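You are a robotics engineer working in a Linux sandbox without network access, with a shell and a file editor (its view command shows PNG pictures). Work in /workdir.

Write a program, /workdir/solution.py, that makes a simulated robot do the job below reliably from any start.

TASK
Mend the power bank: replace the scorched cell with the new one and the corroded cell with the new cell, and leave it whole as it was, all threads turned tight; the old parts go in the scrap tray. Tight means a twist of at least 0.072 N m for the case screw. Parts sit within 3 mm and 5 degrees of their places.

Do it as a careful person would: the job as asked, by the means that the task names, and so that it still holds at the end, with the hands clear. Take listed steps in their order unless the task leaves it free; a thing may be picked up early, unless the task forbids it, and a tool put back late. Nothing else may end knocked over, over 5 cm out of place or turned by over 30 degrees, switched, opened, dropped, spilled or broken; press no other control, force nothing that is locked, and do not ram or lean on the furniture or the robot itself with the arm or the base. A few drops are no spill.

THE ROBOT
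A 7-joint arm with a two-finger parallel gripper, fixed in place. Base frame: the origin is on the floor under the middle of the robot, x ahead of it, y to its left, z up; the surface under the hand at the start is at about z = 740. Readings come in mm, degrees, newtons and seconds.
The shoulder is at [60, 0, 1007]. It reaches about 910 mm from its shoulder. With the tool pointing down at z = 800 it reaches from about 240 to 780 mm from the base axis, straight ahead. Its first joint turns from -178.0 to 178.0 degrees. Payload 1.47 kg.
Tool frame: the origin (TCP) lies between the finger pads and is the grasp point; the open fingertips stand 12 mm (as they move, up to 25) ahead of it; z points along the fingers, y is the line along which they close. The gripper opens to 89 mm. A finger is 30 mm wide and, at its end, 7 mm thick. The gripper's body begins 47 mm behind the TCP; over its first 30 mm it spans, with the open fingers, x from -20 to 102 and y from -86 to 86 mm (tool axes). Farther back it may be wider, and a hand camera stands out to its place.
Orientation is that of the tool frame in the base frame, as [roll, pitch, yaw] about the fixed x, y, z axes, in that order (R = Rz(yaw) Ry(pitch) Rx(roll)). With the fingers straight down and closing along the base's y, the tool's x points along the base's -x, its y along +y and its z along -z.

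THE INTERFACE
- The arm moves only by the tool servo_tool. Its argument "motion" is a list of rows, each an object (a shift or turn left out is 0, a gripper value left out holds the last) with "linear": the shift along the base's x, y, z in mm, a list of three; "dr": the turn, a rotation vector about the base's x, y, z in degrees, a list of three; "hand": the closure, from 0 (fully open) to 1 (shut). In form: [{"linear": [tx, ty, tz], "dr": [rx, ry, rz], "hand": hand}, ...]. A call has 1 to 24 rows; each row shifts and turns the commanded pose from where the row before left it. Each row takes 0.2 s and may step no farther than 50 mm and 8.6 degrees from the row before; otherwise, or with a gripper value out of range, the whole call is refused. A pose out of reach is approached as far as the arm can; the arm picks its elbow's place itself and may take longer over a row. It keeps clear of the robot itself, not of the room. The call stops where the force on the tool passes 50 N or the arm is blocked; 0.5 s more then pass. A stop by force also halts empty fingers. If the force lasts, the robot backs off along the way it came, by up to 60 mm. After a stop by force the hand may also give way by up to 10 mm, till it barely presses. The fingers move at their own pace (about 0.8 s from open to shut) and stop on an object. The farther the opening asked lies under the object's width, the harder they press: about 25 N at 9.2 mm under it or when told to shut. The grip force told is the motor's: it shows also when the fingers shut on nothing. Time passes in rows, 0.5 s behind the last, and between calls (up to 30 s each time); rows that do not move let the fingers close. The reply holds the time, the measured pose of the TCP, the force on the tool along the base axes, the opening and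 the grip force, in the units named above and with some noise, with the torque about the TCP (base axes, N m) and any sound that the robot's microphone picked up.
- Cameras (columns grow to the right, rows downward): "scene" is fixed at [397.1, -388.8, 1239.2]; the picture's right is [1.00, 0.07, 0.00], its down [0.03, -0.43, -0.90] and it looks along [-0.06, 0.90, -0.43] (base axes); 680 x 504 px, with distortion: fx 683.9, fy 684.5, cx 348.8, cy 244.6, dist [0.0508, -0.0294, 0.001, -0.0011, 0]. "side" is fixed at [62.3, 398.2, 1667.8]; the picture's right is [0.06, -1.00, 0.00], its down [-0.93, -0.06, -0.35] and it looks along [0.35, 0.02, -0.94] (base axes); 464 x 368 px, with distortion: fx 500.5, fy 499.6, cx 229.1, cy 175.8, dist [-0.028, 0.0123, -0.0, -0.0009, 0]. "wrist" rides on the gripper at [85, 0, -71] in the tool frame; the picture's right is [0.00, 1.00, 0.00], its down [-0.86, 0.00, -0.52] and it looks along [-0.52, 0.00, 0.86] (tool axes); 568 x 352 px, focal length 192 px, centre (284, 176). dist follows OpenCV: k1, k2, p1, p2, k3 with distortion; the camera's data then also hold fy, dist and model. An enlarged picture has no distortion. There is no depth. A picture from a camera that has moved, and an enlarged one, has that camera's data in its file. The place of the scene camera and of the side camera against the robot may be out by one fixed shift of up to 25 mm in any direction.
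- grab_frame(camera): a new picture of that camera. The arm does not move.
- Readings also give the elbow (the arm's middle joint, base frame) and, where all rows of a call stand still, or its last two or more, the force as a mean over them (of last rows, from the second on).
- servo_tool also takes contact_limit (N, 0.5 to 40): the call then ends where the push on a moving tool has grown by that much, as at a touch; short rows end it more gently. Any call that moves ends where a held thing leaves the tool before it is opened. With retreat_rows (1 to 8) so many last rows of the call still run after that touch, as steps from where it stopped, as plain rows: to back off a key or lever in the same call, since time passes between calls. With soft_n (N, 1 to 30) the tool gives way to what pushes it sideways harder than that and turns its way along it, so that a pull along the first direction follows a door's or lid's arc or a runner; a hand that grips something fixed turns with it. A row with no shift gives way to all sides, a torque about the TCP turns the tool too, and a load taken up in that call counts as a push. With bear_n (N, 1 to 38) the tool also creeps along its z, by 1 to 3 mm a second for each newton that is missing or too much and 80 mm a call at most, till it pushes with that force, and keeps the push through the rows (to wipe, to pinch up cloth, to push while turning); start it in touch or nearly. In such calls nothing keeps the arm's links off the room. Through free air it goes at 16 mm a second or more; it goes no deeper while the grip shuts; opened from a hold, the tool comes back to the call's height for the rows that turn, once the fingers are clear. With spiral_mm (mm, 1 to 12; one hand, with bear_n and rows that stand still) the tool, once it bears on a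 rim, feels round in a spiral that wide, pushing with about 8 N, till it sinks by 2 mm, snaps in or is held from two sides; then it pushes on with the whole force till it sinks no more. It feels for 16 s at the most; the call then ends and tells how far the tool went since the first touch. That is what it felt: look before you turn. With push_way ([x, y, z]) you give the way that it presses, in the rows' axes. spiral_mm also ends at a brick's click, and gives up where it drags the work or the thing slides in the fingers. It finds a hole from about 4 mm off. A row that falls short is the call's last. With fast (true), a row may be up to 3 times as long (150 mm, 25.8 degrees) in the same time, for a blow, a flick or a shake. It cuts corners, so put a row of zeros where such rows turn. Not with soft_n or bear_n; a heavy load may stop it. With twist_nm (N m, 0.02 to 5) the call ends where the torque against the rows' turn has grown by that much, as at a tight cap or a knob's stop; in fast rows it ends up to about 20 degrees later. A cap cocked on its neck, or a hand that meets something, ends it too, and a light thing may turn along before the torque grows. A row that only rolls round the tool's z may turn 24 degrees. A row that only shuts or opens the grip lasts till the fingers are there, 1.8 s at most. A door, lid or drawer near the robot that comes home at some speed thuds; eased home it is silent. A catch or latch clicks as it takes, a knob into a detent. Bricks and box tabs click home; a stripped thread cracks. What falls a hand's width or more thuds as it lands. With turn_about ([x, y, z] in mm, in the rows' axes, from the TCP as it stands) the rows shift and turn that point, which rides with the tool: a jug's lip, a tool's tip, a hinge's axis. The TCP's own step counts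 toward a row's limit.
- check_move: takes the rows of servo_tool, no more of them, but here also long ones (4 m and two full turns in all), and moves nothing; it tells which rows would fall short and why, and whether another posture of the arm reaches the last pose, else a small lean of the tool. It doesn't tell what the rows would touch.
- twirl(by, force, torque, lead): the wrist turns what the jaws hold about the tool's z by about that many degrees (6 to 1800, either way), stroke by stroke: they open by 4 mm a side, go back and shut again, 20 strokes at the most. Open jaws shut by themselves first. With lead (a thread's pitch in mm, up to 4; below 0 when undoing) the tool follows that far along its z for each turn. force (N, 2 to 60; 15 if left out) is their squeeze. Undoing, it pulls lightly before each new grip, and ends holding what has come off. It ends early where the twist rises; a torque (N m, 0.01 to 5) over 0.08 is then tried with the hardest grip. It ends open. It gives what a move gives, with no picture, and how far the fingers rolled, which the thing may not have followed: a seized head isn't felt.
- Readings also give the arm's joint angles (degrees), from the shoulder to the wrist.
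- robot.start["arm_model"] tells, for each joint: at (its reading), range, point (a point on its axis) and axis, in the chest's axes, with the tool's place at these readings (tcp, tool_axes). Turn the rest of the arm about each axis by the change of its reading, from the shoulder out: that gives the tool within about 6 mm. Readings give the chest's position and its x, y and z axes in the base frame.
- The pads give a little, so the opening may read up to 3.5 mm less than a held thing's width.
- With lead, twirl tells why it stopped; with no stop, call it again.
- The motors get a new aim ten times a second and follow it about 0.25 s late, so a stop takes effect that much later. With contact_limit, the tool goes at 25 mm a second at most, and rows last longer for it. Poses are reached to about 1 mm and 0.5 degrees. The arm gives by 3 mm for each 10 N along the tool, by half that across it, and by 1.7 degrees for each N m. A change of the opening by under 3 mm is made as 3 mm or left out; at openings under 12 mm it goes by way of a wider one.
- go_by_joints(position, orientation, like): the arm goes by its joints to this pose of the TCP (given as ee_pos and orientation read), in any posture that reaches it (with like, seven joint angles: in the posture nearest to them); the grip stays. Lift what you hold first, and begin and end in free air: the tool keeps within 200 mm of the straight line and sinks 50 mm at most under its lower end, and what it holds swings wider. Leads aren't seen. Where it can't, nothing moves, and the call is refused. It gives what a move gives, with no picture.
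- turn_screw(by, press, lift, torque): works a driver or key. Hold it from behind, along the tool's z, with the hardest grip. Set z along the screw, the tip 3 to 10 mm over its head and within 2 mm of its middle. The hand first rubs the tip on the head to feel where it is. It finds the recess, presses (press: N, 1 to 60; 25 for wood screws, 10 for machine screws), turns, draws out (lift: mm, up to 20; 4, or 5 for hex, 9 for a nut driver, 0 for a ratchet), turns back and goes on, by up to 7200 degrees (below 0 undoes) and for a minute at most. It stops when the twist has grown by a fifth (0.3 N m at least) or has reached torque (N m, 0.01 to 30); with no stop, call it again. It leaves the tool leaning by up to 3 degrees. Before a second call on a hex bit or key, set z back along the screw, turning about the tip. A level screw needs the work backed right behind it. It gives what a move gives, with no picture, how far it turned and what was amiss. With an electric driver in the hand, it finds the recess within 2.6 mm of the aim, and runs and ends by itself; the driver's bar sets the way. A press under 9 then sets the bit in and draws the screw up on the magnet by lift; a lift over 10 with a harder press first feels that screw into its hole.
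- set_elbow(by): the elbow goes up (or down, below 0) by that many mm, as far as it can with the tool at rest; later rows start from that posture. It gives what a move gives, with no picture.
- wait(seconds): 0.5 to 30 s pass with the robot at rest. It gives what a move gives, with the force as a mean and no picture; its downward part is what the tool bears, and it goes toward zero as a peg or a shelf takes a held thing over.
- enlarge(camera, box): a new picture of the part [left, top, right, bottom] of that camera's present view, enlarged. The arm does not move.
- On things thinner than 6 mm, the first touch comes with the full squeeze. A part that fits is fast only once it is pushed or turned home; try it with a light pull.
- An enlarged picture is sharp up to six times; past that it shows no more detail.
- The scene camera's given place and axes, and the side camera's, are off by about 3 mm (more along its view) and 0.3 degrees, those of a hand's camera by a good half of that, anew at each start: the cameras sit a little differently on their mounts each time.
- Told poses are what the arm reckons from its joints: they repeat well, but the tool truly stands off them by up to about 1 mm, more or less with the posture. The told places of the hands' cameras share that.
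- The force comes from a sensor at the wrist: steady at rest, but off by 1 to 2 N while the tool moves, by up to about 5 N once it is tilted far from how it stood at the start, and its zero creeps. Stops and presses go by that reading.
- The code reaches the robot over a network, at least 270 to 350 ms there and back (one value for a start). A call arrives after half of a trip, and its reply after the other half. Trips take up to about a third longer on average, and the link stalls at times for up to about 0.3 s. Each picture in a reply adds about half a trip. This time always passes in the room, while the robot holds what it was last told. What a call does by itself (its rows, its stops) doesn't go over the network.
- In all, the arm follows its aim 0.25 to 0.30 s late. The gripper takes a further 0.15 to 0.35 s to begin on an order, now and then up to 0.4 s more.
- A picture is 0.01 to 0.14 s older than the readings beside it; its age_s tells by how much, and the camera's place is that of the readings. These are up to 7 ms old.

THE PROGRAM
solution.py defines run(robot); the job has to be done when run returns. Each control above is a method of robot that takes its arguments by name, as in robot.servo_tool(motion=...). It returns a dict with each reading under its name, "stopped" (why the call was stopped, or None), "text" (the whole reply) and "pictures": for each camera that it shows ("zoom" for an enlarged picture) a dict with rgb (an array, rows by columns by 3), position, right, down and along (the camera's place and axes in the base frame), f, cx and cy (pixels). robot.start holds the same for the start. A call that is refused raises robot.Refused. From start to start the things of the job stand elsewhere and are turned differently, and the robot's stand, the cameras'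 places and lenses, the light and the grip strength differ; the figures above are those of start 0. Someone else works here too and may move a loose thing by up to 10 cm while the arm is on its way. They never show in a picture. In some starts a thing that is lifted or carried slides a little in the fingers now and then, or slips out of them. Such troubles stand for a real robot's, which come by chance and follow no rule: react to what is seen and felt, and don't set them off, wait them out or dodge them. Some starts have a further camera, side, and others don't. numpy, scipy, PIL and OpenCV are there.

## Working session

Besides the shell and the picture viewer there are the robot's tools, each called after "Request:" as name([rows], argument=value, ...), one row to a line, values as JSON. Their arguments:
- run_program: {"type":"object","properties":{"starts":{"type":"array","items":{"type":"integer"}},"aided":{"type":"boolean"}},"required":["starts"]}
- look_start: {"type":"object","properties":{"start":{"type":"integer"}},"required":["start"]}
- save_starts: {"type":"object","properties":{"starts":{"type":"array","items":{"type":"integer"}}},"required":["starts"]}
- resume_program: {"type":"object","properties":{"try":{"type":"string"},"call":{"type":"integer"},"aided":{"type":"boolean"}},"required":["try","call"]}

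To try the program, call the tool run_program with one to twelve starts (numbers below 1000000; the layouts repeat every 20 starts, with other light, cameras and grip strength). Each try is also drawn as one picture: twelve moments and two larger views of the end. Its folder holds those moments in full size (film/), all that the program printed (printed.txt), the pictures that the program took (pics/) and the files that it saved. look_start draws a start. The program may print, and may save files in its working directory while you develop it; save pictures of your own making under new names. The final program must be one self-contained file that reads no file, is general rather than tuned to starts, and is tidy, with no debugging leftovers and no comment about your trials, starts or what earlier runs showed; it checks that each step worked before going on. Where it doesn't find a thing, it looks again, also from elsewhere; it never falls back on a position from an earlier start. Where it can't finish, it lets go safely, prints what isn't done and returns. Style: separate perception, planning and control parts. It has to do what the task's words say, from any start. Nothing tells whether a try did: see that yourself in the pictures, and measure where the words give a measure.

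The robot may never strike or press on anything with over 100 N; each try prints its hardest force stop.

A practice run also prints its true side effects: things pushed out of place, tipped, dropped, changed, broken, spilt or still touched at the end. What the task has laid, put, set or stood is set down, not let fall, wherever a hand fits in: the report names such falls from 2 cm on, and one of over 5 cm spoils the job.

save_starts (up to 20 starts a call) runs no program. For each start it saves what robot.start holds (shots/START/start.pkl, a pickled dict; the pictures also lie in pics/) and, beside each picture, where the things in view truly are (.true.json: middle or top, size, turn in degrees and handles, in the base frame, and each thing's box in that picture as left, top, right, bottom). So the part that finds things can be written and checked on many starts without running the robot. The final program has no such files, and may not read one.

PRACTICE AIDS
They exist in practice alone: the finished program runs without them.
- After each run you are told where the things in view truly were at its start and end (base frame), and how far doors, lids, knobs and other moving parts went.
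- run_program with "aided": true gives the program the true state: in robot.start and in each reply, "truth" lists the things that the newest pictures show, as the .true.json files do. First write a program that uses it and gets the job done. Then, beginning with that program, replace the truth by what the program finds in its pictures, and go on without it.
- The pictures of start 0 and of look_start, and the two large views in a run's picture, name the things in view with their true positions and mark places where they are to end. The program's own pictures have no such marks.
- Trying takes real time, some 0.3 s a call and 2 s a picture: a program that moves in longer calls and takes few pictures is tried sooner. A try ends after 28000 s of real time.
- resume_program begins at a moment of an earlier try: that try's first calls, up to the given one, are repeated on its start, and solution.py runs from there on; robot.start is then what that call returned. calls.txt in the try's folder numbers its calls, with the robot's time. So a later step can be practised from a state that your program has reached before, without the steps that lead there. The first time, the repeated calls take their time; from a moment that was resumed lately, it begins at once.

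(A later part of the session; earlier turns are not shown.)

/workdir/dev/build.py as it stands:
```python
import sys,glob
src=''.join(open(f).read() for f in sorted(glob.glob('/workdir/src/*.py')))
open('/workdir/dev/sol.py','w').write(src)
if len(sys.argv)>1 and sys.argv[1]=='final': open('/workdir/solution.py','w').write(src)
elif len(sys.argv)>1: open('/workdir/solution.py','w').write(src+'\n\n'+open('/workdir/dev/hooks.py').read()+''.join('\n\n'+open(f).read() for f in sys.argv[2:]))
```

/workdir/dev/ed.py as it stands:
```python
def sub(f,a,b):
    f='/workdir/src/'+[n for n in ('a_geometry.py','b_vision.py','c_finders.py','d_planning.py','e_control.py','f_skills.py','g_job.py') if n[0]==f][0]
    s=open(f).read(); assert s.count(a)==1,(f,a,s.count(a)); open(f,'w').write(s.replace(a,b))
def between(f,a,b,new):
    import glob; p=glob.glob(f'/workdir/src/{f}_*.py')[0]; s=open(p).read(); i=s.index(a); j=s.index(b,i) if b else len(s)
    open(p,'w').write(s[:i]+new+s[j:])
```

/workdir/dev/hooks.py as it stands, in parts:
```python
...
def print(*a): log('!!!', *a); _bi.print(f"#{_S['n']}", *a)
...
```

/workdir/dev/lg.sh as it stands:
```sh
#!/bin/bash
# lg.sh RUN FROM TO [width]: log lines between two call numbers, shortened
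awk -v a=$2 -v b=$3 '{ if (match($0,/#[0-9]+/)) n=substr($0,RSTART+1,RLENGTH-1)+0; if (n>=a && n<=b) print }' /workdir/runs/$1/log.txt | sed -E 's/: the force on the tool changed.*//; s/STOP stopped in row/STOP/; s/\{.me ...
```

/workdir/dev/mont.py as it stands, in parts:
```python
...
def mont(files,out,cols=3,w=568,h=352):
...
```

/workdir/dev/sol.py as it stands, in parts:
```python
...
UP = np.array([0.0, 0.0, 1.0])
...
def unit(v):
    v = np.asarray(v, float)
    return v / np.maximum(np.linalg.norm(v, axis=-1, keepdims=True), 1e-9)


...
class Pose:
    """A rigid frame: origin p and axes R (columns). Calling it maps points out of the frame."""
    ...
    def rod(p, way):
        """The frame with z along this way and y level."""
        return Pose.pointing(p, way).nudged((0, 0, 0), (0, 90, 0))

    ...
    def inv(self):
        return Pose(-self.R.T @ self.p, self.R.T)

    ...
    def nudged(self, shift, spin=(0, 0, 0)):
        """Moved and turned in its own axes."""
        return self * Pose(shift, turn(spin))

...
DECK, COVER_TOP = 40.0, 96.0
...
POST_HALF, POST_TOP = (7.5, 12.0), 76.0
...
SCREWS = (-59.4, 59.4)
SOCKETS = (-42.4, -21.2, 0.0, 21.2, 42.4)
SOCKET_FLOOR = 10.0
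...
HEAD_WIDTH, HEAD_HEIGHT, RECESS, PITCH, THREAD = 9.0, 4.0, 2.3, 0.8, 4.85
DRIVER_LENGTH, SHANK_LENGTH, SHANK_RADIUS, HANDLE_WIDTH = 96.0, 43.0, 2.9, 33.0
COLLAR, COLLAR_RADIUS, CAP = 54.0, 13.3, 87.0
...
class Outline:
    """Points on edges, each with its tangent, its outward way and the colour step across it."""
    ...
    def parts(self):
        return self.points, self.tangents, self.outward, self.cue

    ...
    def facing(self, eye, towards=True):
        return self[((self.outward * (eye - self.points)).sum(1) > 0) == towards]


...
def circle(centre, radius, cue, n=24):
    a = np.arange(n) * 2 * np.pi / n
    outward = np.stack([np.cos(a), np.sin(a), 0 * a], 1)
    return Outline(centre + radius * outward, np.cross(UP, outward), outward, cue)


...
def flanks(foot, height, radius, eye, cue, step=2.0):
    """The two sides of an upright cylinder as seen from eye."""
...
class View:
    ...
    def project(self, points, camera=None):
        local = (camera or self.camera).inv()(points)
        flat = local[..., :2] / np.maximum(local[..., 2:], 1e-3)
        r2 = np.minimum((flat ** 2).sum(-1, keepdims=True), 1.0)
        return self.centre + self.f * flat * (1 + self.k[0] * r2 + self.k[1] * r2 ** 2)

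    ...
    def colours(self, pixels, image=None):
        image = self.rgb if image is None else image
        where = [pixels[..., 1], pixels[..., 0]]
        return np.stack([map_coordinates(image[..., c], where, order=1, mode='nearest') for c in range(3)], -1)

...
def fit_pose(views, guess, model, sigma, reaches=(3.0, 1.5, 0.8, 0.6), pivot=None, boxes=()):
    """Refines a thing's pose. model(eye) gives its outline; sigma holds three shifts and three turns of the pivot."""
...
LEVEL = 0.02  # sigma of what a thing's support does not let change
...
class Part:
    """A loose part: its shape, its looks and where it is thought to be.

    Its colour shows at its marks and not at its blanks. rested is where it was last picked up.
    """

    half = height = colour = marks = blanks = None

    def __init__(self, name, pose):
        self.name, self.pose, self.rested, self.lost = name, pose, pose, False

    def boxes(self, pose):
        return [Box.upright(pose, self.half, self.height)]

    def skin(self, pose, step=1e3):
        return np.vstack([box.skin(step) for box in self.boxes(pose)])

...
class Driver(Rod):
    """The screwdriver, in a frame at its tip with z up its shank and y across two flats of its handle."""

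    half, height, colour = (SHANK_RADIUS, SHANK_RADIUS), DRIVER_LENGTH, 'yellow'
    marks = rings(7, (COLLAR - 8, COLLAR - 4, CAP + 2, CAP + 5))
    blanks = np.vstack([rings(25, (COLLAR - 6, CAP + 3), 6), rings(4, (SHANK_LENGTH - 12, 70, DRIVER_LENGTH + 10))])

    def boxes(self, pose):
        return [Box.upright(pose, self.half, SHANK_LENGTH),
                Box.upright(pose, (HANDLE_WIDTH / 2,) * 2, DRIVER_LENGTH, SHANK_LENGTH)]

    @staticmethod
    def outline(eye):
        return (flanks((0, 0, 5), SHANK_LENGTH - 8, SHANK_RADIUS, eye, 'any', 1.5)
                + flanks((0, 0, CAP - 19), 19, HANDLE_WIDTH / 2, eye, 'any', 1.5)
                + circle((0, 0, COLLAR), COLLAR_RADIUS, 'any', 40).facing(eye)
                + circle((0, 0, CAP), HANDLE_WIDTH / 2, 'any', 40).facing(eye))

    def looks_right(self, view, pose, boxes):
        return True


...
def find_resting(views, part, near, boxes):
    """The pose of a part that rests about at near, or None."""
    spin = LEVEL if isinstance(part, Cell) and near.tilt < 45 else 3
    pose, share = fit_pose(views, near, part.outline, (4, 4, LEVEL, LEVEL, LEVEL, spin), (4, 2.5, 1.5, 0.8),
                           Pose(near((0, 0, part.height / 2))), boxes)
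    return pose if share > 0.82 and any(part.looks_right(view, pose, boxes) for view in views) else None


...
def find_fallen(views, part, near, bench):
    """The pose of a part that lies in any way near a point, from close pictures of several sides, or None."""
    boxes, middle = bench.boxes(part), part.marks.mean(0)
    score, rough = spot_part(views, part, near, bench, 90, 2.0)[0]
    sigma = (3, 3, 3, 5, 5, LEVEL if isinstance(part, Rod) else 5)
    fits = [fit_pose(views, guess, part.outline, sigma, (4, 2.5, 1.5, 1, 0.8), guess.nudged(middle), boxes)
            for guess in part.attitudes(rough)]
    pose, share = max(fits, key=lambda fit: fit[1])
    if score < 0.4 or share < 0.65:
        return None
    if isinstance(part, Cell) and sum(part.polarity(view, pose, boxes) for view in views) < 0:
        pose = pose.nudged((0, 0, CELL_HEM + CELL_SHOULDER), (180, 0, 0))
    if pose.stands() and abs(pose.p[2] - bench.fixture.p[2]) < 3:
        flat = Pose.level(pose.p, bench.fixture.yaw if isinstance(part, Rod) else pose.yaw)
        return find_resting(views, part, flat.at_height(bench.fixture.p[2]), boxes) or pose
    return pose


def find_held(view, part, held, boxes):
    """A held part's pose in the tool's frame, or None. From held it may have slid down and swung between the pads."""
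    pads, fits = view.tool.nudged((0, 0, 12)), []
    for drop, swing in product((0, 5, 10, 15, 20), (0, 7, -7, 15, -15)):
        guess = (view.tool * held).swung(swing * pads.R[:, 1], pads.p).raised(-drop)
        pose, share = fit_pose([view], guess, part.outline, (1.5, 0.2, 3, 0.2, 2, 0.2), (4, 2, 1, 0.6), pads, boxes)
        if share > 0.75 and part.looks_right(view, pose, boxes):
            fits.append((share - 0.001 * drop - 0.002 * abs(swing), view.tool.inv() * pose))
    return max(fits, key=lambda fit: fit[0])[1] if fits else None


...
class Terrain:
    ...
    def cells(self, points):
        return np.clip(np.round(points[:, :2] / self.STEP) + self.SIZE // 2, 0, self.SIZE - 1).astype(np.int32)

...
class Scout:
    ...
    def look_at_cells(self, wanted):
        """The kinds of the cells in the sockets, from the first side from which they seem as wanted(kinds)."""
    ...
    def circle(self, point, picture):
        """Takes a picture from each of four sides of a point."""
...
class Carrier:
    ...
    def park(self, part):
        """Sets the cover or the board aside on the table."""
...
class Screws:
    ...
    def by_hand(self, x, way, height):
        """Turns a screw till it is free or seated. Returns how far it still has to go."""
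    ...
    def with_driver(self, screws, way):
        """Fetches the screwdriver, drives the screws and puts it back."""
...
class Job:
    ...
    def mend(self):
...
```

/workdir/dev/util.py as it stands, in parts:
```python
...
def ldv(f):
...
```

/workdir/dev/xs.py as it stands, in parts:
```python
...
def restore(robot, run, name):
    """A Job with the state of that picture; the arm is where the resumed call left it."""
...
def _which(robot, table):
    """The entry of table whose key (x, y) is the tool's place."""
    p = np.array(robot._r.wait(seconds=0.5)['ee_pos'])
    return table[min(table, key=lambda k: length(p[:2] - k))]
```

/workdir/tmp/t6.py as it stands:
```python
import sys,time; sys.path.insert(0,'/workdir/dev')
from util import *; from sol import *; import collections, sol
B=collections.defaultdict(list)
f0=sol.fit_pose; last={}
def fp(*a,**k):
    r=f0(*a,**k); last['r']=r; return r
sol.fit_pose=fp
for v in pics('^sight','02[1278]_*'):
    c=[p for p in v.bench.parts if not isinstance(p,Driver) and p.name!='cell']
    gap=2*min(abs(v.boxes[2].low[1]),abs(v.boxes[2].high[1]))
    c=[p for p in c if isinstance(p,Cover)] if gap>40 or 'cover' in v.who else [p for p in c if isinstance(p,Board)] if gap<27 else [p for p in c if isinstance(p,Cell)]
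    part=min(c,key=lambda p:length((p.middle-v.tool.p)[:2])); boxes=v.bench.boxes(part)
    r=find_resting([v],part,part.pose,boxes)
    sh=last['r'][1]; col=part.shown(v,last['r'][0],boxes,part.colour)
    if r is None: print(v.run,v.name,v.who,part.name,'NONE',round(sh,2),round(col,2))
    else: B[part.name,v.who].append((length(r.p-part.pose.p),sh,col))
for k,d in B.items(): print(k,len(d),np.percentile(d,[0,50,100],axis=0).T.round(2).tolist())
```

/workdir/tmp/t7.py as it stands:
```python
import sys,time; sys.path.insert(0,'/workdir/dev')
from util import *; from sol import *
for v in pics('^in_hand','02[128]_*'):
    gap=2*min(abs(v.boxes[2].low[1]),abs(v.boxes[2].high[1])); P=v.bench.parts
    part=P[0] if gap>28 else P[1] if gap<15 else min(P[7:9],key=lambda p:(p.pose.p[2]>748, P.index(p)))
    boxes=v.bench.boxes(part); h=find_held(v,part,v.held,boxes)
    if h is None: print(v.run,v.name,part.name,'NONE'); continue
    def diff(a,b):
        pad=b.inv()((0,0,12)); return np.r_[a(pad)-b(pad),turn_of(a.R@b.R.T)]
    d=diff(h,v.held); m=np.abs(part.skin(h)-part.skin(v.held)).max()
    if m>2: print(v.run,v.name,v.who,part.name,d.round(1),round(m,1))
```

View /workdir/tmp/a.png

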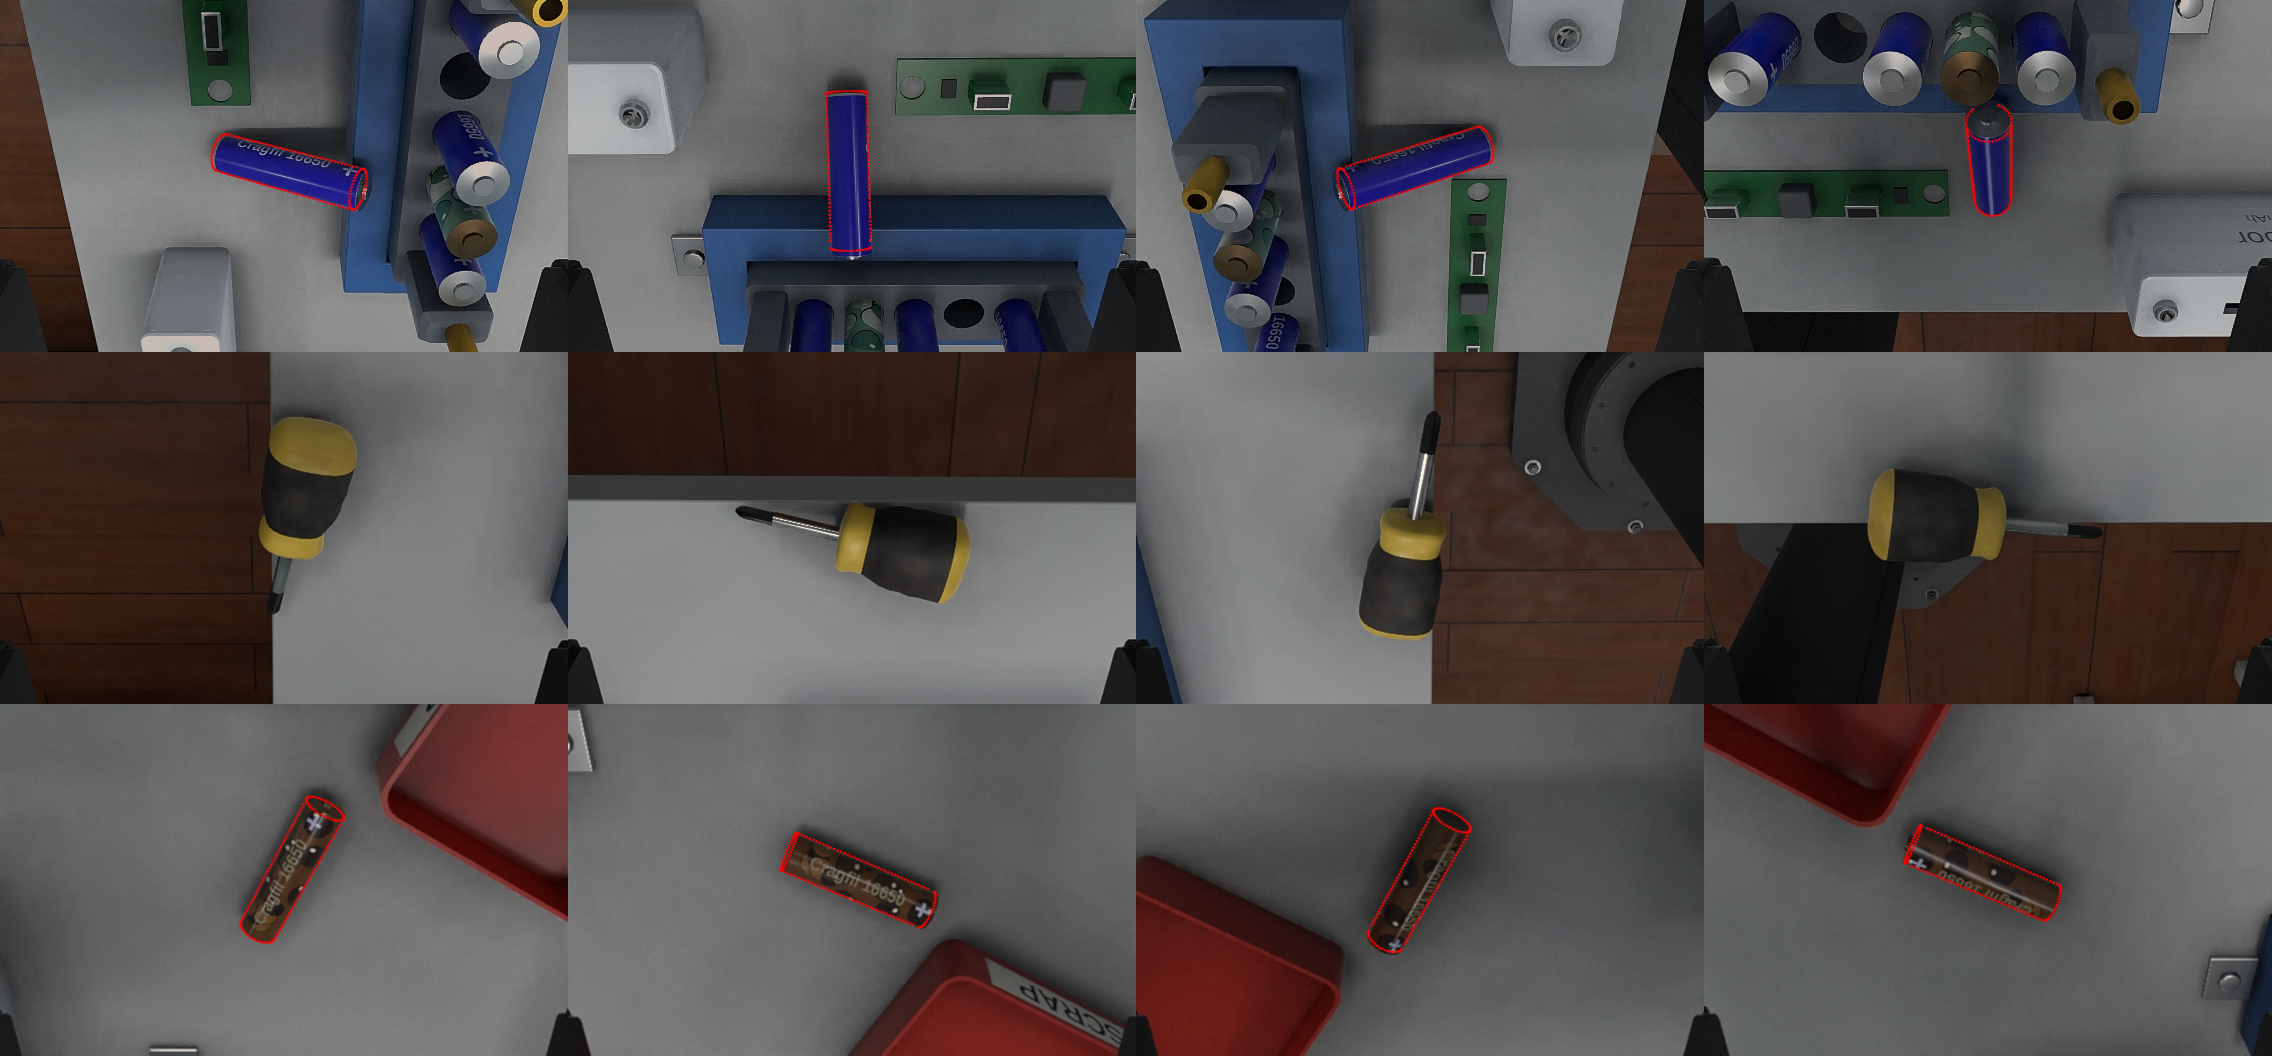

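```bash
cd /workdir && cat > tmp/h3.py <<'E'
import sys,time; sys.path.insert(0,'/workdir/dev')
from util import *; from sol import *; import sol; from mont import mont
run='030_start56'; vs=[ldv(f'/workdir/runs/{run}/v{n:03d}.pkl') for n in range(1,5)]
b=vs[0].bench; part=b.parts[9]
def tri(px):
    A=np.zeros((3,3)); y=np.zeros(3)
    for v,p in zip(vs,px):
        if p is None: continue
        d=unit(v.camera.R@np.r_[(np.array(p)-v.centre)/v.f,1]); M=np.eye(3)-np.outer(d,d); A+=M; y+=M@v.camera.p
    return np.linalg.solve(A,y)
tip=tri([(273,611-352),(737-568,512-352),(1433-1136,412-352),(2100-1704,532-352)]); print(tip)
ims=[]
for way in [(-0.585,0.81,0.0)]:
  pose=Pose.rod(tip,way)
  pose,sh=fit_pose(vs,pose,part.outline,(1,1,1,3,3,.02),(2,1.5,1,.8)); print(pose.p,pose.R[:,2],sh)
  for v in vs:
    # rectify: plane through axis facing the eye
    ax=pose.R[:,2]; side=unit(np.cross(ax,v.camera.p-pose((0,0,60))))
    z=np.arange(-10,110,.125); r=np.arange(-25,25,.125)
    P=pose.p+z[None,:,None]*ax+r[:,None,None]*side
    im=np.clip(v.colours(v.project(P))*150,0,255).astype('uint8')[:,:,::-1].copy()
    for zz in range(0,101,10): cv2.line(im,((zz+10)*8,0),((zz+10)*8,400),(255,255,0),1)
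    for rr in range(-20,21,5): cv2.line(im,(0,(rr+25)*8),(960,(rr+25)*8),(255,255,0),1)
    ims.append(im); print(pose.inv()(v.camera.p))
mont(ims,'/workdir/tmp/a.png',2)
E
python3 tmp/h3.py
```

```text
[434.42  83.1  747.92]
[434.75  81.93 749.01] [-0.58  0.82  0.02] 0.5852534562211982
[-218.23   25.95  178.74]
[-220.66  131.11   28.71]
[-222.1   -19.81  -76.58]
[-219.06 -125.63   73.84]
```

View /workdir/tmp/a.png

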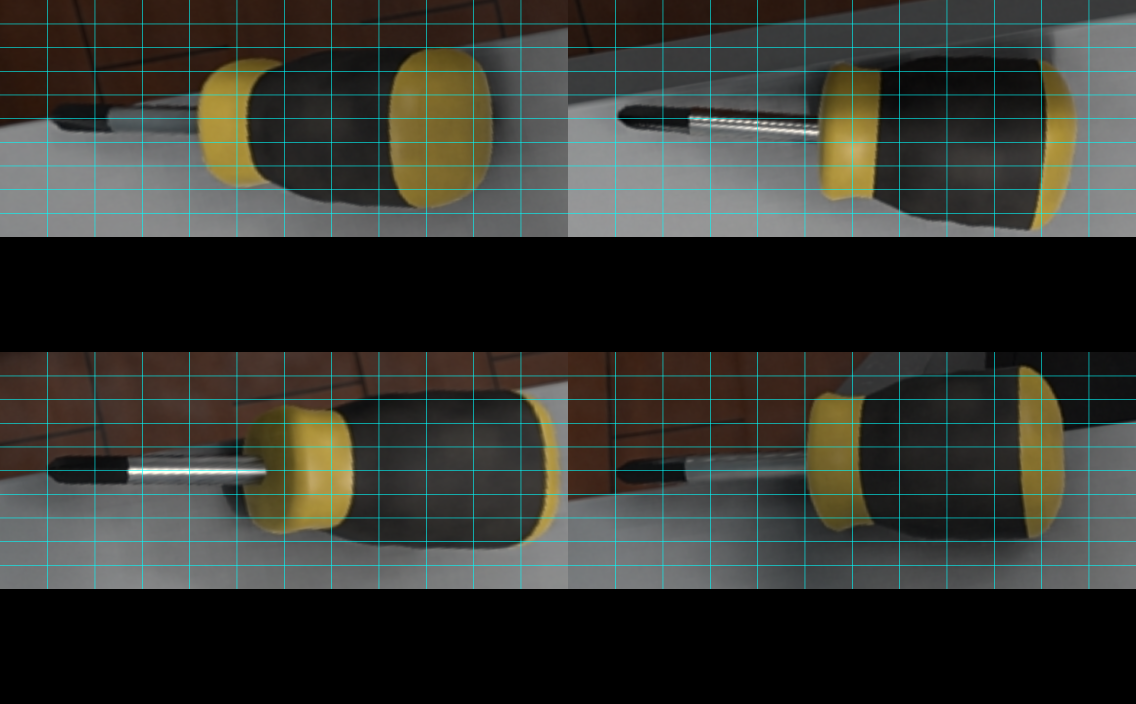

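```bash
cd /workdir && python3 - <<'E'
import sys; sys.path.insert(0,'dev')
from ed import *
sub('c','''        return (flanks((0, 0, 5), SHANK_LENGTH - 8, SHANK_RADIUS, eye, 'any', 1.5)
                + flanks((0, 0, CAP - 19), 19, HANDLE_WIDTH / 2, eye, 'any', 1.5)
                + circle((0, 0, COLLAR), COLLAR_RADIUS, 'any', 40).facing(eye)
                + circle((0, 0, CAP), HANDLE_WIDTH / 2, 'any', 40).facing(eye))
''','''        outline = (flanks((0, 0, 4), 24, SHANK_RADIUS, eye, 'any', 1.5)
                   + flanks((0, 0, CAP - 18), 18, HANDLE_WIDTH / 2 + 0.4, eye, 'any', 1.5))
        for z, radius, way in ((COLLAR, COLLAR_RADIUS, UP), (CAP, HANDLE_WIDTH / 2 + 0.4, -UP)):
            seam = circle((0, 0, z), radius, 'any', 48).facing(eye)
            outline += Outline(seam.points, seam.tangents, way, 'yellow')
        return outline
''')
sub('c','''    half = height = colour = marks = blanks = None
''','''    half = height = colour = marks = blanks = None
    reaches = (4.0, 2.5, 1.5, 1.0, 0.7)
''')
sub('c','''    half, height, colour = (SHANK_RADIUS, SHANK_RADIUS), DRIVER_LENGTH, 'yellow'
''','''    half, height, colour = (SHANK_RADIUS, SHANK_RADIUS), DRIVER_LENGTH, 'yellow'
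    reaches = (8.0, 6.0, 4.0, 2.5, 1.6)
''')
sub('c',"sigma, (4, 2.5, 1.5, 1, 0.8), guess.nudged(middle), boxes)","sigma, part.reaches, guess.nudged(middle), boxes)")
sub('c',"(4, 4, LEVEL, LEVEL, LEVEL, spin), (4, 2.5, 1.5, 0.8),","(4, 4, LEVEL, LEVEL, LEVEL, spin), part.reaches,")
sub('c',"(1.5, 0.2, 3, 0.2, 2, 0.2), (4, 2, 1, 0.6), pads, boxes)","(1.5, 0.2, 3, 0.2, 2, 0.2), part.reaches, pads, boxes)")
E
python3 dev/build.py && python3 tmp/h2.py && python3 tmp/t7.py && python3 tmp/t6.py
```

```text
029_start54 new cell navy ['cover', 'board', 'cell', 'scorched cell', 'cell', 'cell', 'cell', 'new cell', 'new cell', 'screwdriver']
  spots [(0.91, [364.0, -187.0, 764.0], [0.85, 0.01, 0.53])] 0.9844655990600586
  close [(0.93, [364.0, -187.0, 763.0], [0.82, 0.01, 0.58])] 1.5086822509765625
      fit 0.78 [ 337.8 -188.3  745.9] [0.87 0.03 0.49]
      fit 0.82 [ 395.1 -186.4  778.2] [-0.87 -0.03 -0.49]
  -> (array([ 366.9, -187.3,  762.3]), array([0.87, 0.03, 0.49])) 1.7713284492492676
   pol [0.024, 0.0028, 0.0102, -0.0002]
030_start56 screwdriver yellow ['cover', 'board', 'cell', 'scorched cell', 'cell', 'corroded cell', 'cell', 'new cell', 'new cell', 'screwdriver']
  spots [(0.6, [407.0, 120.0, 761.0], [-0.59, 0.8, 0.02]), (0.02, [427.0, 100.0, 793.0], [-0.45, 0.49, -0.74])] 0.507493257522583
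  close [(0.67, [407.0, 119.0, 762.0], [-0.58, 0.81, 0.13]), (0.07, [424.0, 103.0, 798.0], [-0.42, 0.4, -0.81])] 0.762981653213501
      fit 0.99 [434.2  82.3 747.6] [-0.56  0.82  0.14]
      fit 0.59 [359.9 199.  784.2] [ 0.47 -0.8  -0.37]
  -> (array([407.4, 121.6, 754.2]), array([-0.56,  0.82,  0.14])) 1.0151493549346924
031_start50 scorched cell dull ['cover', 'board', 'cell', 'scorched cell', 'cell', 'cell', 'cell', 'new cell', 'new cell', 'screwdriver']
  spots [(0.79, [306.0, 585.0, 749.0], [0.33, -0.94, -0.03]), (0.21, [218.0, 420.0, 803.0], [-0.1, -0.76, -0.65]), (0.18, [179.0, 399.0, 782.0], [0.53, 0.16, 0.83])] 1.5498955249786377
  close [(0.96, [306.0, 587.0, 747.0], [-0.34, 0.94, 0.02])] 1.1354146003723145
      fit 0.8 [316.2 557.1 748.4] [-0.33  0.94 -0.  ]
      fit 0.8 [294.8 618.3 748.4] [ 0.33 -0.94 -0.  ]
  -> (array([305.5, 587.8, 748.3]), array([-0.33,  0.94, -0.  ])) 1.405806541442871
   pol [0.0322, 0.028, 0.0172, 0.0095]
021_start5 v011 in_hand<check_grip<park cover [ 0.4 -0.1  6.8 -0.  -0.  -0.1] 6.9
022_start23 v041 in_hand<check_grip<mount cover [ 0.2  0.1  5.4  0.  -0.1 -0. ] 5.6
022_start27 v024 in_hand<check_grip<mount new cell [-0.2 -0.1  6.3 -0.   0.2 -0. ] 6.3
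022_start27 v025 in_hand<check_grip<lower new cell [ 3.8 -0.1  2.  -0.  -3.   0. ] 4.0
022_start29 v041 in_hand<check_grip<mount cover [-2.6  0.1 13.8  0.  -0.3 -0.1] 14.2
021_start2 v029 sight<pick<scrap corroded cell NONE 1.0 0.24
021_start2 v031 sight<put<scrap corroded cell NONE 0.97 0.06
021_start4 v029 sight<put<scrap corroded cell NONE 0.98 0.05
022_start20 v025 sight<pick<mount new cell NONE 0.57 0.0
028_start53 v037 sight<pick<mount board NONE 0.45 0.55
('cover', 'sight<pick<park') 39 [[0.11, 0.44, 1.28], [0.97, 0.99, 1.0], [0.97, 1.0, 1.0]]
('cover', 'sight<put<park') 39 [[0.04, 0.35, 0.73], [0.97, 0.99, 1.0], [1.0, 1.0, 1.0]]
('board', 'sight<pick<park') 39 [[0.08, 0.4, 1.02], [0.93, 0.96, 1.0], [0.99, 1.0, 1.0]]
('board', 'sight<put<park') 39 [[0.04, 0.43, 0.92], [0.94, 1.0, 1.0], [1.0, 1.0, 1.0]]
('scorched cell', 'sight<pick<scrap') 38 [[0.11, 0.34, 0.71], [0.95, 1.0, 1.0], [0.0, 0.05, 0.24]]
('scorched cell', 'sight<put<scrap') 33 [[0.07, 0.56, 1.17], [0.96, 0.99, 1.0], [0.43, 0.5, 0.62]]
('new cell', 'sight<pick<mount') 52 [[0.16, 0.6, 4.5], [0.93, 1.0, 1.0], [0.95, 0.97, 0.98]]
('new cell', 'sight<put<mount') 49 [[0.07, 0.58, 1.46], [1.0, 1.0, 1.0], [0.9, 0.94, 1.0]]
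('board', 'sight<pick<mount') 18 [[0.13, 0.21, 0.39], [0.95, 1.0, 1.0], [1.0, 1.0, 1.0]]
('board', 'sight<put<mount') 17 [[0.07, 0.46, 1.01], [0.92, 0.95, 0.98], [0.99, 1.0, 1.0]]
('cover', 'sight<pick<mount') 17 [[0.05, 0.2, 0.49], [0.97, 0.99, 1.0], [1.0, 1.0, 1.0]]
('cover', 'sight<put<mount') 16 [[0.08, 0.37, 1.02], [0.98, 0.99, 1.0], [0.99, 1.0, 1.0]]
('cover', 'sight<look_at_cover<do_up') 16 [[0.04, 0.26, 0.55], [0.95, 1.0, 1.0], [0.99, 1.0, 1.0]]
('cover', 'sight<look_at_cover<with_driver') 16 [[0.22, 0.47, 1.64], [0.95, 1.0, 1.0], [0.96, 1.0, 1.0]]
('cover', 'sight<look_at_cover<check') 13 [[0.02, 0.38, 0.92], [0.95, 0.99, 1.0], [0.98, 1.0, 1.0]]
('corroded cell', 'sight<pick<scrap') 29 [[0.04, 0.36, 0.84], [1.0, 1.0, 1.0], [0.31, 0.66, 0.79]]
('cover', 'sight<look_at_cover<by_hand') 2 [[0.24, 0.27, 0.29], [1.0, 1.0, 1.0], [1.0, 1.0, 1.0]]
('corroded cell', 'sight<put<scrap') 27 [[0.09, 0.53, 1.19], [0.93, 1.0, 1.0], [0.54, 0.69, 0.79]]
```

View /workdir/tmp/a.png

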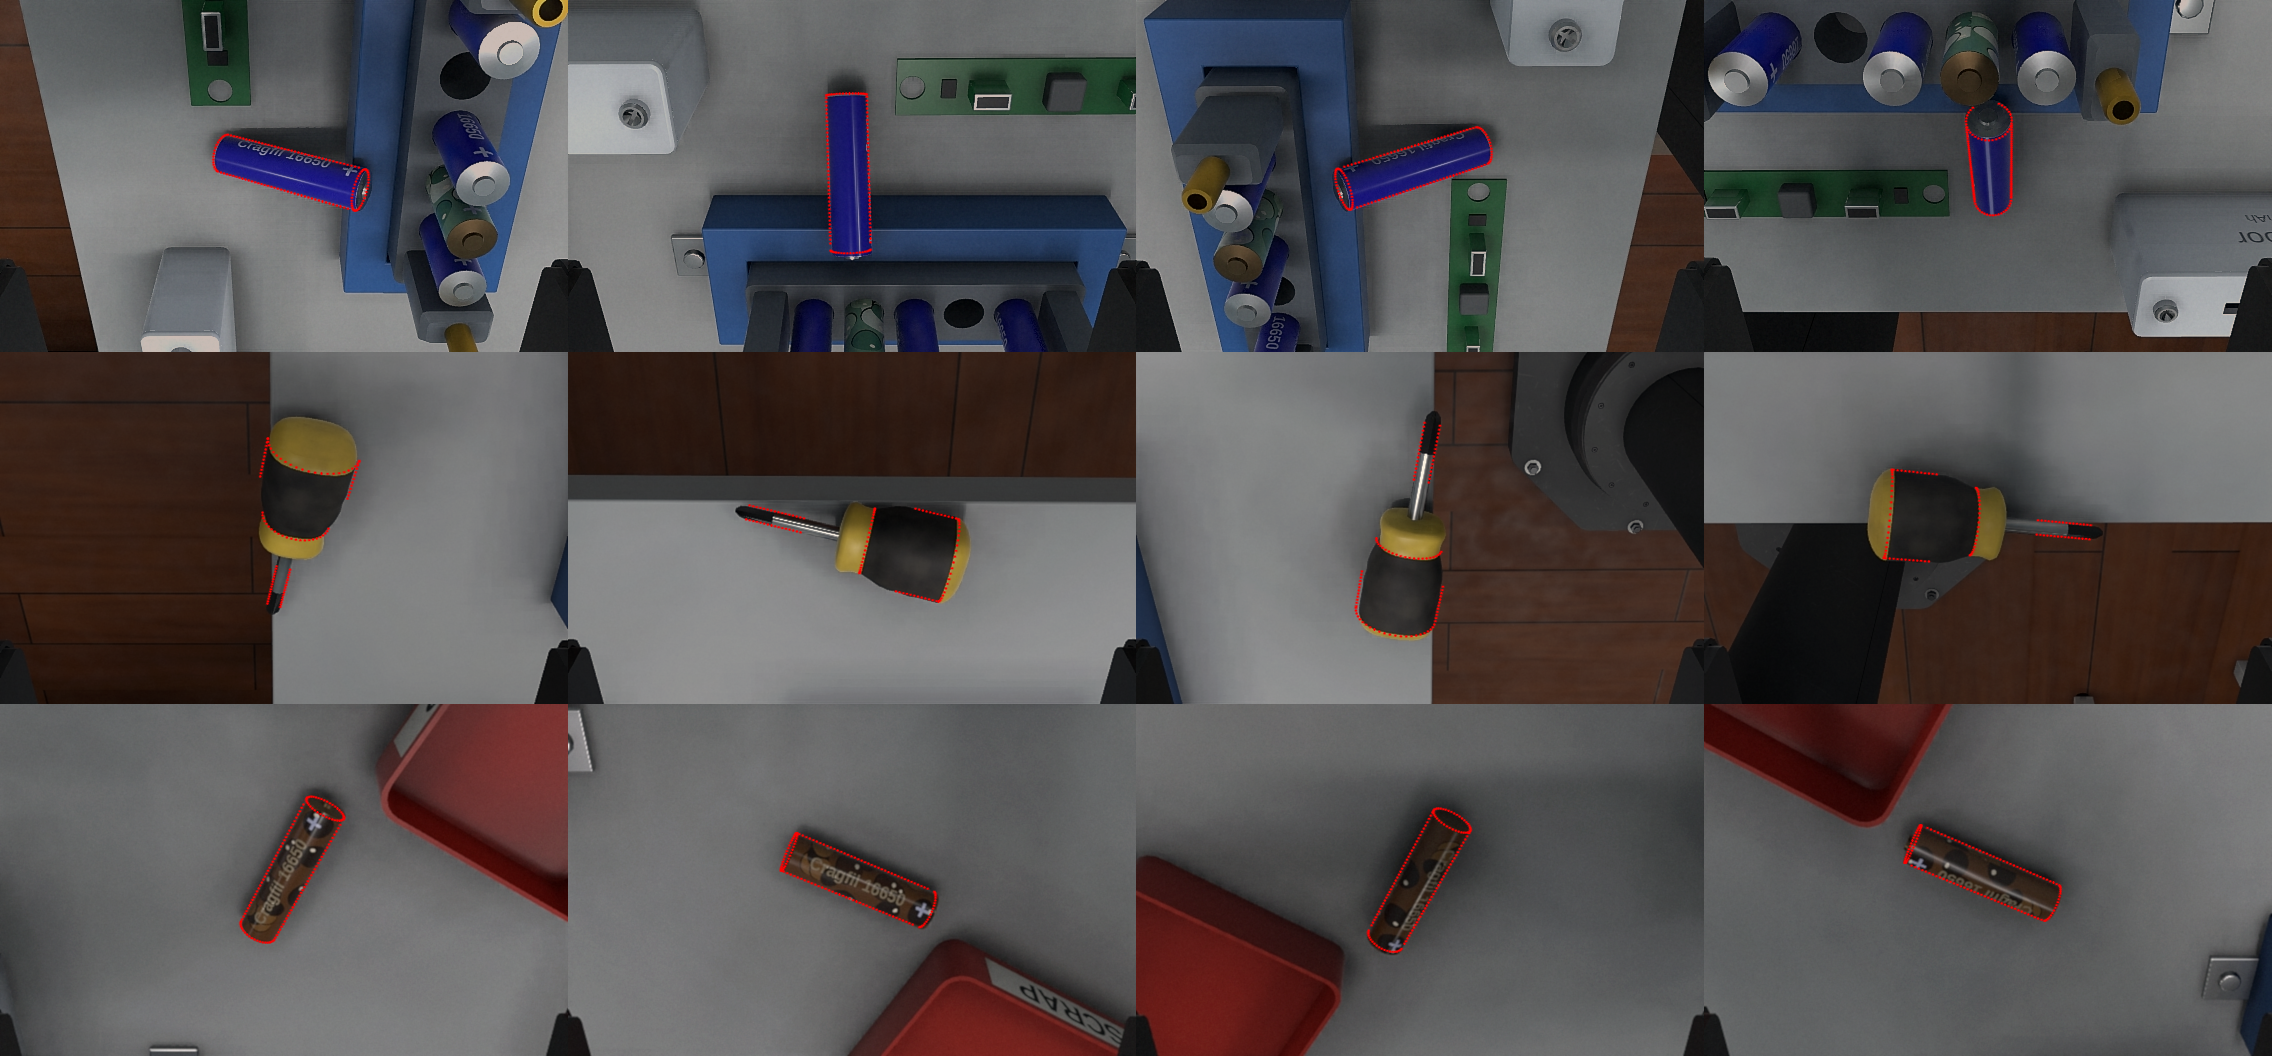

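```bash
cd /workdir && dev/lg.sh 028_start50 168 176; echo; dev/lg.sh 028_start54 186 194; echo; dev/lg.sh 028_start53 240 250; echo; dev/lg.sh 028_start56 400 413
```

```text
#168 366s pick<scrap<replace [-17.57 -0.81 82.5] y179.7 t[14.1 0.2] F [0.1 -0.1 0.1] Tz 0.01 g 28.7 0.1 
#169 367s pick<scrap<replace [-18.07 -0.45 79.7] y179.8 t[13.8 -0.2] F [-0.1 0.1 0.2] Tz 0.01 g 28.7 0.1 
#170 369s open<shut<grasp [-17.85 -0.67 79.7] y179.8 t[13.8 -0.1] F [0.1 -0.1 0.4] Tz 0.01 g 15.9 27.7 
#171 371s rise<pick<scrap [-18.14 -0.38 87.1] y179.8 t[13.7 -0.2] F [0.1 -0.1 -0.5] Tz 0.0 g 15.9 28.1 
#172 376s carry<scrap<replace [-187.2 54.59 111.2] y135.1 t[9.7 -9.6] F [-0.6 0.4 0.] Tz 0.0 g 0.0 22.4 STOP 24: the held thing left the tool; the commanded pose is now t
!!! The scorched cell: it slipped out of the fingers.
#173 378s open<let_go<scrap [-187.13 54.8 111.4] y135.1 t[9.6 -9.8] F [-0.2 0.1 0.3] Tz 0.0 g 28.1 0.1 
#174 380s rise<let_go<scrap [-187.2 54.45 145.4] y135.1 t[9.7 -9.9] F [-0. -0.1 0.1] Tz -0.01 g 28.1 0.0 
#175 382s go<hunt<scrap [-186.92 54.31 147.9] y135.1 t[9.6 -9.8] F [-0.2 0.1 0.] Tz 0.0 g 28.1 0.0 
#176 385s go<hunt<scrap [-204.17 56.6 190.1] y179.9 t[-0.1 0.4] F [0.1 -0.1 -0.1] Tz 0.0 g 88.7 0.0 

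#186 392s pick<mount<replace [220.29 -27.87 76.7] y-180.0 t[0.2 -0.2] F [0.4 -0.1 0.2] Tz 0.01 g 28.1 0.0 
#187 393s pick<mount<replace [219.49 -28.37 73.6] y179.5 t[-0.2 0.1] F [0.1 -0. -0.1] Tz 0.01 g 28.1 0.1 
#188 395s open<shut<grasp [219.49 -28.37 73.7] y179.5 t[-0.2 0.1] F [0.2 -0.1 0.1] Tz 0.0 g 16.1 28.3 
#189 396s rise<pick<mount [219.89 -28.17 81.2] y179.5 t[-0.2 0.1] F [0.3 0.1 -0.4] Tz 0.0 g 16.1 27.8 
#190 401s carry<mount<replace [-9.05 -57.47 111.8] y-180.0 t[-0.2 -0.] F [0.4 0.1 0.1] Tz 0.0 g 0.0 23.1 STOP 20: the held thing left the tool; the commanded pose is now 
!!! The new cell: it slipped out of the fingers.
#191 403s open<let_go<mount [-8.75 -57.07 111.9] y-180.0 t[-0.1 -0.] F [0.3 0.1 0.1] Tz 0.0 g 28.1 0.0 
#192 405s rise<let_go<mount [-8.65 -57.17 144.9] y-180.0 t[-0.2 -0.1] F [0.3 0.2 -0.1] Tz 0.0 g 28.1 0.1 
#193 407s go<hunt<mount [-23.75 -57.85 189.8] y179.9 t[-0. -0.] F [0.3 0.3 -0.1] Tz -0.01 g 88.4 0.1 
 #194 pic v025 hunt<mount<replace f 192

 #240 pic v035 look_at_cells<close_case f 730
 > cell_kinds ['good', 'good', 'good', 'good', 'good']
#241 538s go<look_at_case<mount [0.13 -60.17 150.1] y89.8 t[-0.1 0.2] F [0.1 -0.3 0.6] Tz 0.0 g 28.0 0.1 
 #242 pic v036 look_at_case<mount<close_case f 420
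 fit find_case<look_at_case<mount ['v036'] x [0.2 -0.1 0. -0. -0. -0.14] share 0.67
 > fit_pose ['[0.17 -0.54 0.01] y-0.2 t[-0. 0.]', 0.6704545454545454]
 > choose_hold [('hold', array([-0. , -0. , 28.3]), 0), '[149.72 -104.01 0.32] y-0.3 t[0. -0.]', '[0.17 -0.54 76.01] y-0.2 t[0. 0.]']
#243 543s go<pick<mount [150.21 -104.22 54.3] y179.5 t[0.1 -0.2] F [0.2 -0.2 0.7] Tz 0.0 g 24.8 0.0 
 #244 pic v037 sight<pick<mount f 358
 fit find_resting<sight<pick ['v037'] x [1.53 1.57 0. -0. -0. -0.] share 0.45
 > fit_pose ['[149.7 -101.82 0.32] y-0.3 t[0. -0.]', 0.4473684210526316]
!!! The board: it is not where it was.
#245 545s open<let_go<mount [150.28 -104.29 54.4] y179.5 t[-0. -0.2] F [0.3 -0.3 0.7] Tz 0.0 g 24.8 0.0 
#246 548s rise<let_go<mount [149.64 -104.36 145.4] y179.4 t[-0. -0.2] F [0.3 -0.3 0.5] Tz -0.02 g 24.8 0.0 
#247 550s go<hunt<mount [135. -104.13 190.7] y-180.0 t[-0. 0.2] F [0.2 -0.4 0.5] Tz 0.0 g 88.8 0.2 
 #248 pic v038 hunt<mount<close_case f 192
#249 557s go<hunt<mount [145.74 -114.18 190.] y-10.7 t[0. 0.2] F [0.1 -0.3 0.6] Tz 0.0 g 88.8 0.1 
#250 560s go<hunt<mount [149.35 -118.5 189.8] y-90.1 t[-0. 0.] F [0.3 -0.1 0.8] Tz -0.01 g 88.8 0.2 

#400 892s carry<measure_tip<with_driver [-4.48 -6.31 189.8] y179.4 t[-0.4 1.7] F [1.8 -10.2 2.1] Tz 0.04 g 34.3 27.8 
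#401 894s feel<measure_tip<with_driver [-5.12 -7.09 187.8] y179.4 t[-0.2 2.] F [-0.2 -2.2 -0.8] Tz 0.01 g 34.3 27.6 STOP 6
#402 895s rise<measure_tip<with_driver [-4.91 -6.88 190.7] y179.4 t[-0.3 2.2] F [-0. -2.7 -1.5] Tz 0.01 g 34.3 27.8 
 #403 pic v052 measure_tip<with_driver<do_up f 1150
 > find_tip None
#404 898s carry<measure_tip<with_driver [8.31 -5.69 189.7] y179.6 t[0.3 1.7] F [-2.4 -9.5 0.8] Tz 0.04 g 34.3 28.2 
#405 899s feel<measure_tip<with_driver [8.38 -6.33 189.4] y179.6 t[0.1 1.9] F [0.1 -2.3 -0.5] Tz 0.02 g 34.3 27.7 STOP 4
#406 901s rise<measure_tip<with_driver [8.1 -6.19 190.6] y179.6 t[0.2 2.1] F [0.1 -2.7 -1.5] Tz 0.01 g 34.3 27.9 
 #407 pic v053 measure_tip<with_driver<do_up f 1150
 > find_tip None
!!! The screwdriver: its tip is not to be seen.
#408 907s carry<let_go<with_driver [98.78 -98.23 99.] y179.6 t[0.4 1.2] F [-2.3 1.6 5.3] Tz -0.01 g 34.3 27.6 
#409 908s feel<let_go<with_driver [98.85 -98.86 99.] y179.6 t[0.4 1.2] F [-0.1 0.2 0.6] Tz 0.0 g 34.3 27.5 STOP 2
#410 910s open<let_go<with_driver [98.71 -98.72 99.] y179.6 t[0.1 1.6] F [-0.1 0.5 0.1] Tz 0.01 g 54.5 0.3 
#411 912s rise<let_go<with_driver [98.63 -99.64 145.5] y179.6 t[0.1 1.6] F [0.1 0.6 -0.2] Tz 0.0 g 54.5 0.1 
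#412 914s go<hunt<with_driver [83.5 -97.36 190.5] y-179.9 t[-0. 0.1] F [0. 0.6 -0.1] Tz 0.0 g 88.8 0.1 
 #413 pic v054 hunt<with_driver<do_up f 192
```

```bash
cd /workdir && python3 - <<'E'
import sys; sys.path.insert(0,'dev')
from util import *
for r,n in (('028_start50',21),('028_start54',25),('028_start53',38),('028_start56',54)):
    v=ldv(f'runs/{r}/v{n:03d}.pkl'); print(r,v.tool.p,[(k,p.name) for k,p in enumerate(v.bench.parts) if p.lost])
E
cat >> dev/xs.py <<'E'
def go_on(job, stage):
    """Continues the job from within a stage."""
    c, kinds = job.carrier, job.kinds
    def scrap(kind):
        old = job.cells[kinds.index(kind)]; old.colour = 'dull'; c.scrap(old, job.scrapped); job.scrapped.append(old)
    def mount(kind): c.mount(job.spares.pop(0), SOCKETS[kinds.index(kind)], SOCKET_FLOOR)
    steps = [('undo', job.screws.undo), ('parkcover', lambda: c.park(job.cover)), ('parkboard', lambda: c.park(job.board)),
             ('scrap1', lambda: scrap('scorched')), ('mount1', lambda: mount('scorched')),
             ('scrap2', lambda: (setattr(job.cells[kinds.index('corroded')], 'name', 'corroded cell'), scrap('corroded'))), ('mount2', lambda: mount('corroded')),
             ('cells', lambda: job.scout.look_at_cells(lambda kinds: all(kind == 'good' for kind in kinds))),
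             ('board', lambda: c.mount(job.board, 0, POST_TOP)), ('cover', lambda: c.mount(job.cover, 0, DECK)),
             ('doup', lambda: [job.screws.by_hand(x, -1, THREAD) for x in SCREWS]), ('drive', lambda: job.screws.with_driver(SCREWS, 1)), ('check', job.check)]
    names = [n for n, _ in steps]; first, _, last = stage.partition('-'); k = names.index(first)
    if k > 3: job.scrapped.append(job.cells[kinds.index('scorched')])
    if k > 4: job.spares.pop(0)
    if k > 5: job.scrapped.append(job.cells[kinds.index('corroded')])
    job.steps = steps[k:names.index(last or first) + 1]
    job.mend()
E
cat > dev/x8.py <<'E'
def _run0(robot):
    run, pic, stage = _which(robot, {(484.,118.): ('028_start56', 54, 'drive-check'), (368.,-151.): ('028_start54', 25, 'mount1'), (320.,570.): ('028_start50', 21, 'scrap1'), (480., -20.): ('028_start53', 38, 'board')})
    go_on(restore(robot, run, pic), stage)
E
```

```text
028_start50 [309.33 583.63 929.79] [(3, 'scorched cell')]
028_start54 [ 367.2  -136.34  929.74] [(7, 'new cell')]
028_start53 [435.55  88.77 930.32] [(1, 'board')]
028_start56 [473.76 131.02 929.88] [(9, 'screwdriver')]
```

```bash
cd /workdir && sed -i 's/(480., -20.)/(446., 78.)/' dev/x8.py && python3 dev/build.py dev dev/xs.py dev/x8.py && python3 -c "import solution"
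```

```text
(no output)
```

Request:
resume_program(try="028_start54", call=192)

```text
start 54: the program ran to its end; ended at 451 s after 20 calls; force stops 0; side effects: none; picture: runs/032_start54/film.png
truly, at the start (base frame, mm): lower case middle [425.0, -160.0, 789.0], turned -90.0 degrees; circuit board middle [425.0, -160.0, 824.0], turned -90.0 degrees; top cover middle [425.0, -160.0, 808.0], turned -90.0 degrees; cell middle [397.0, -380.0, 776.0], turned -90.0 degrees; cell middle [397.0, -440.0, 776.0], turned -90.0 degrees; case screw middle [425.0, -101.0, 833.0], turned -90.0 degrees; case screw middle [425.0, -220.0, 833.0], turned -90.0 degrees; scrap tray top [352.0, 66.0, 742.0], turned -107.0 degrees; stubby screwdriver middle [460.0, -407.0, 792.0], turned -48.0 degrees; leaflet middle [637.0, -282.0, 873.0], turned -86.0 degrees
truly, at the end (base frame, mm): lower case middle [425.0, -160.0, 789.0], turned -90.0 degrees; circuit board middle [339.0, -102.0, 748.0], turned -90.0 degrees; top cover middle [323.0, -313.0, 768.0], turned -90.0 degrees; cell middle [425.0, -117.0, 782.0], turned -90.0 degrees; cell middle [368.0, -187.0, 762.0], turned -83.0 degrees; cell middle [425.0, -160.0, 782.0], turned -90.0 degrees; cell middle [397.0, -440.0, 776.0], turned -90.0 degrees; cell middle [425.0, -202.0, 782.0], turned -90.0 degrees; case screw middle [323.0, -253.0, 793.0], turned 151.0 degrees; case screw middle [323.0, -373.0, 793.0], turned 157.0 degrees; scorched cell middle [361.0, 88.0, 774.0], turned -90.0 degrees; corroded cell middle [425.0, -181.0, 782.0], turned -90.0 degrees; scrap tray top [352.0, 66.0, 742.0], turned -107.0 degrees; stubby screwdriver middle [460.0, -407.0, 792.0], turned -48.0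 degrees; leaflet middle [637.0, -282.0, 873.0], turned -86.0 degrees; scrap tray middle [352.0, 66.0, 755.0], turned -107.0 degrees
f mount(kind): c.mount(job.spares.pop(0), SOCKETS[kinds.index(kind)], SOCKET_FLOOR)
                     ~~~~~~~^^^^^^^^^^^^^^^^^^^^^^^^^^^^^^^^^^^^^^^^^^^^^^^^^^^^^^^^^^^^^
  File "solution.py", line 1698, in mount
    self.persist(part, step)
    ~~~~~~~~~~~~^^^^^^^^^^^^
  File "solution.py", line 1540, in persist
    self.scout.hunt(part)
    ~~~~~~~~~~~~~~~^^^^^^
  File "solution.py", line 1515, in hunt
    pose = (suspect is part.rested and find_resting(views, part, suspect, self.bench.boxes(part))
                       ^^^^^^^^^^^
AttributeError: 'Cell' object has no attribute 'rested'
```

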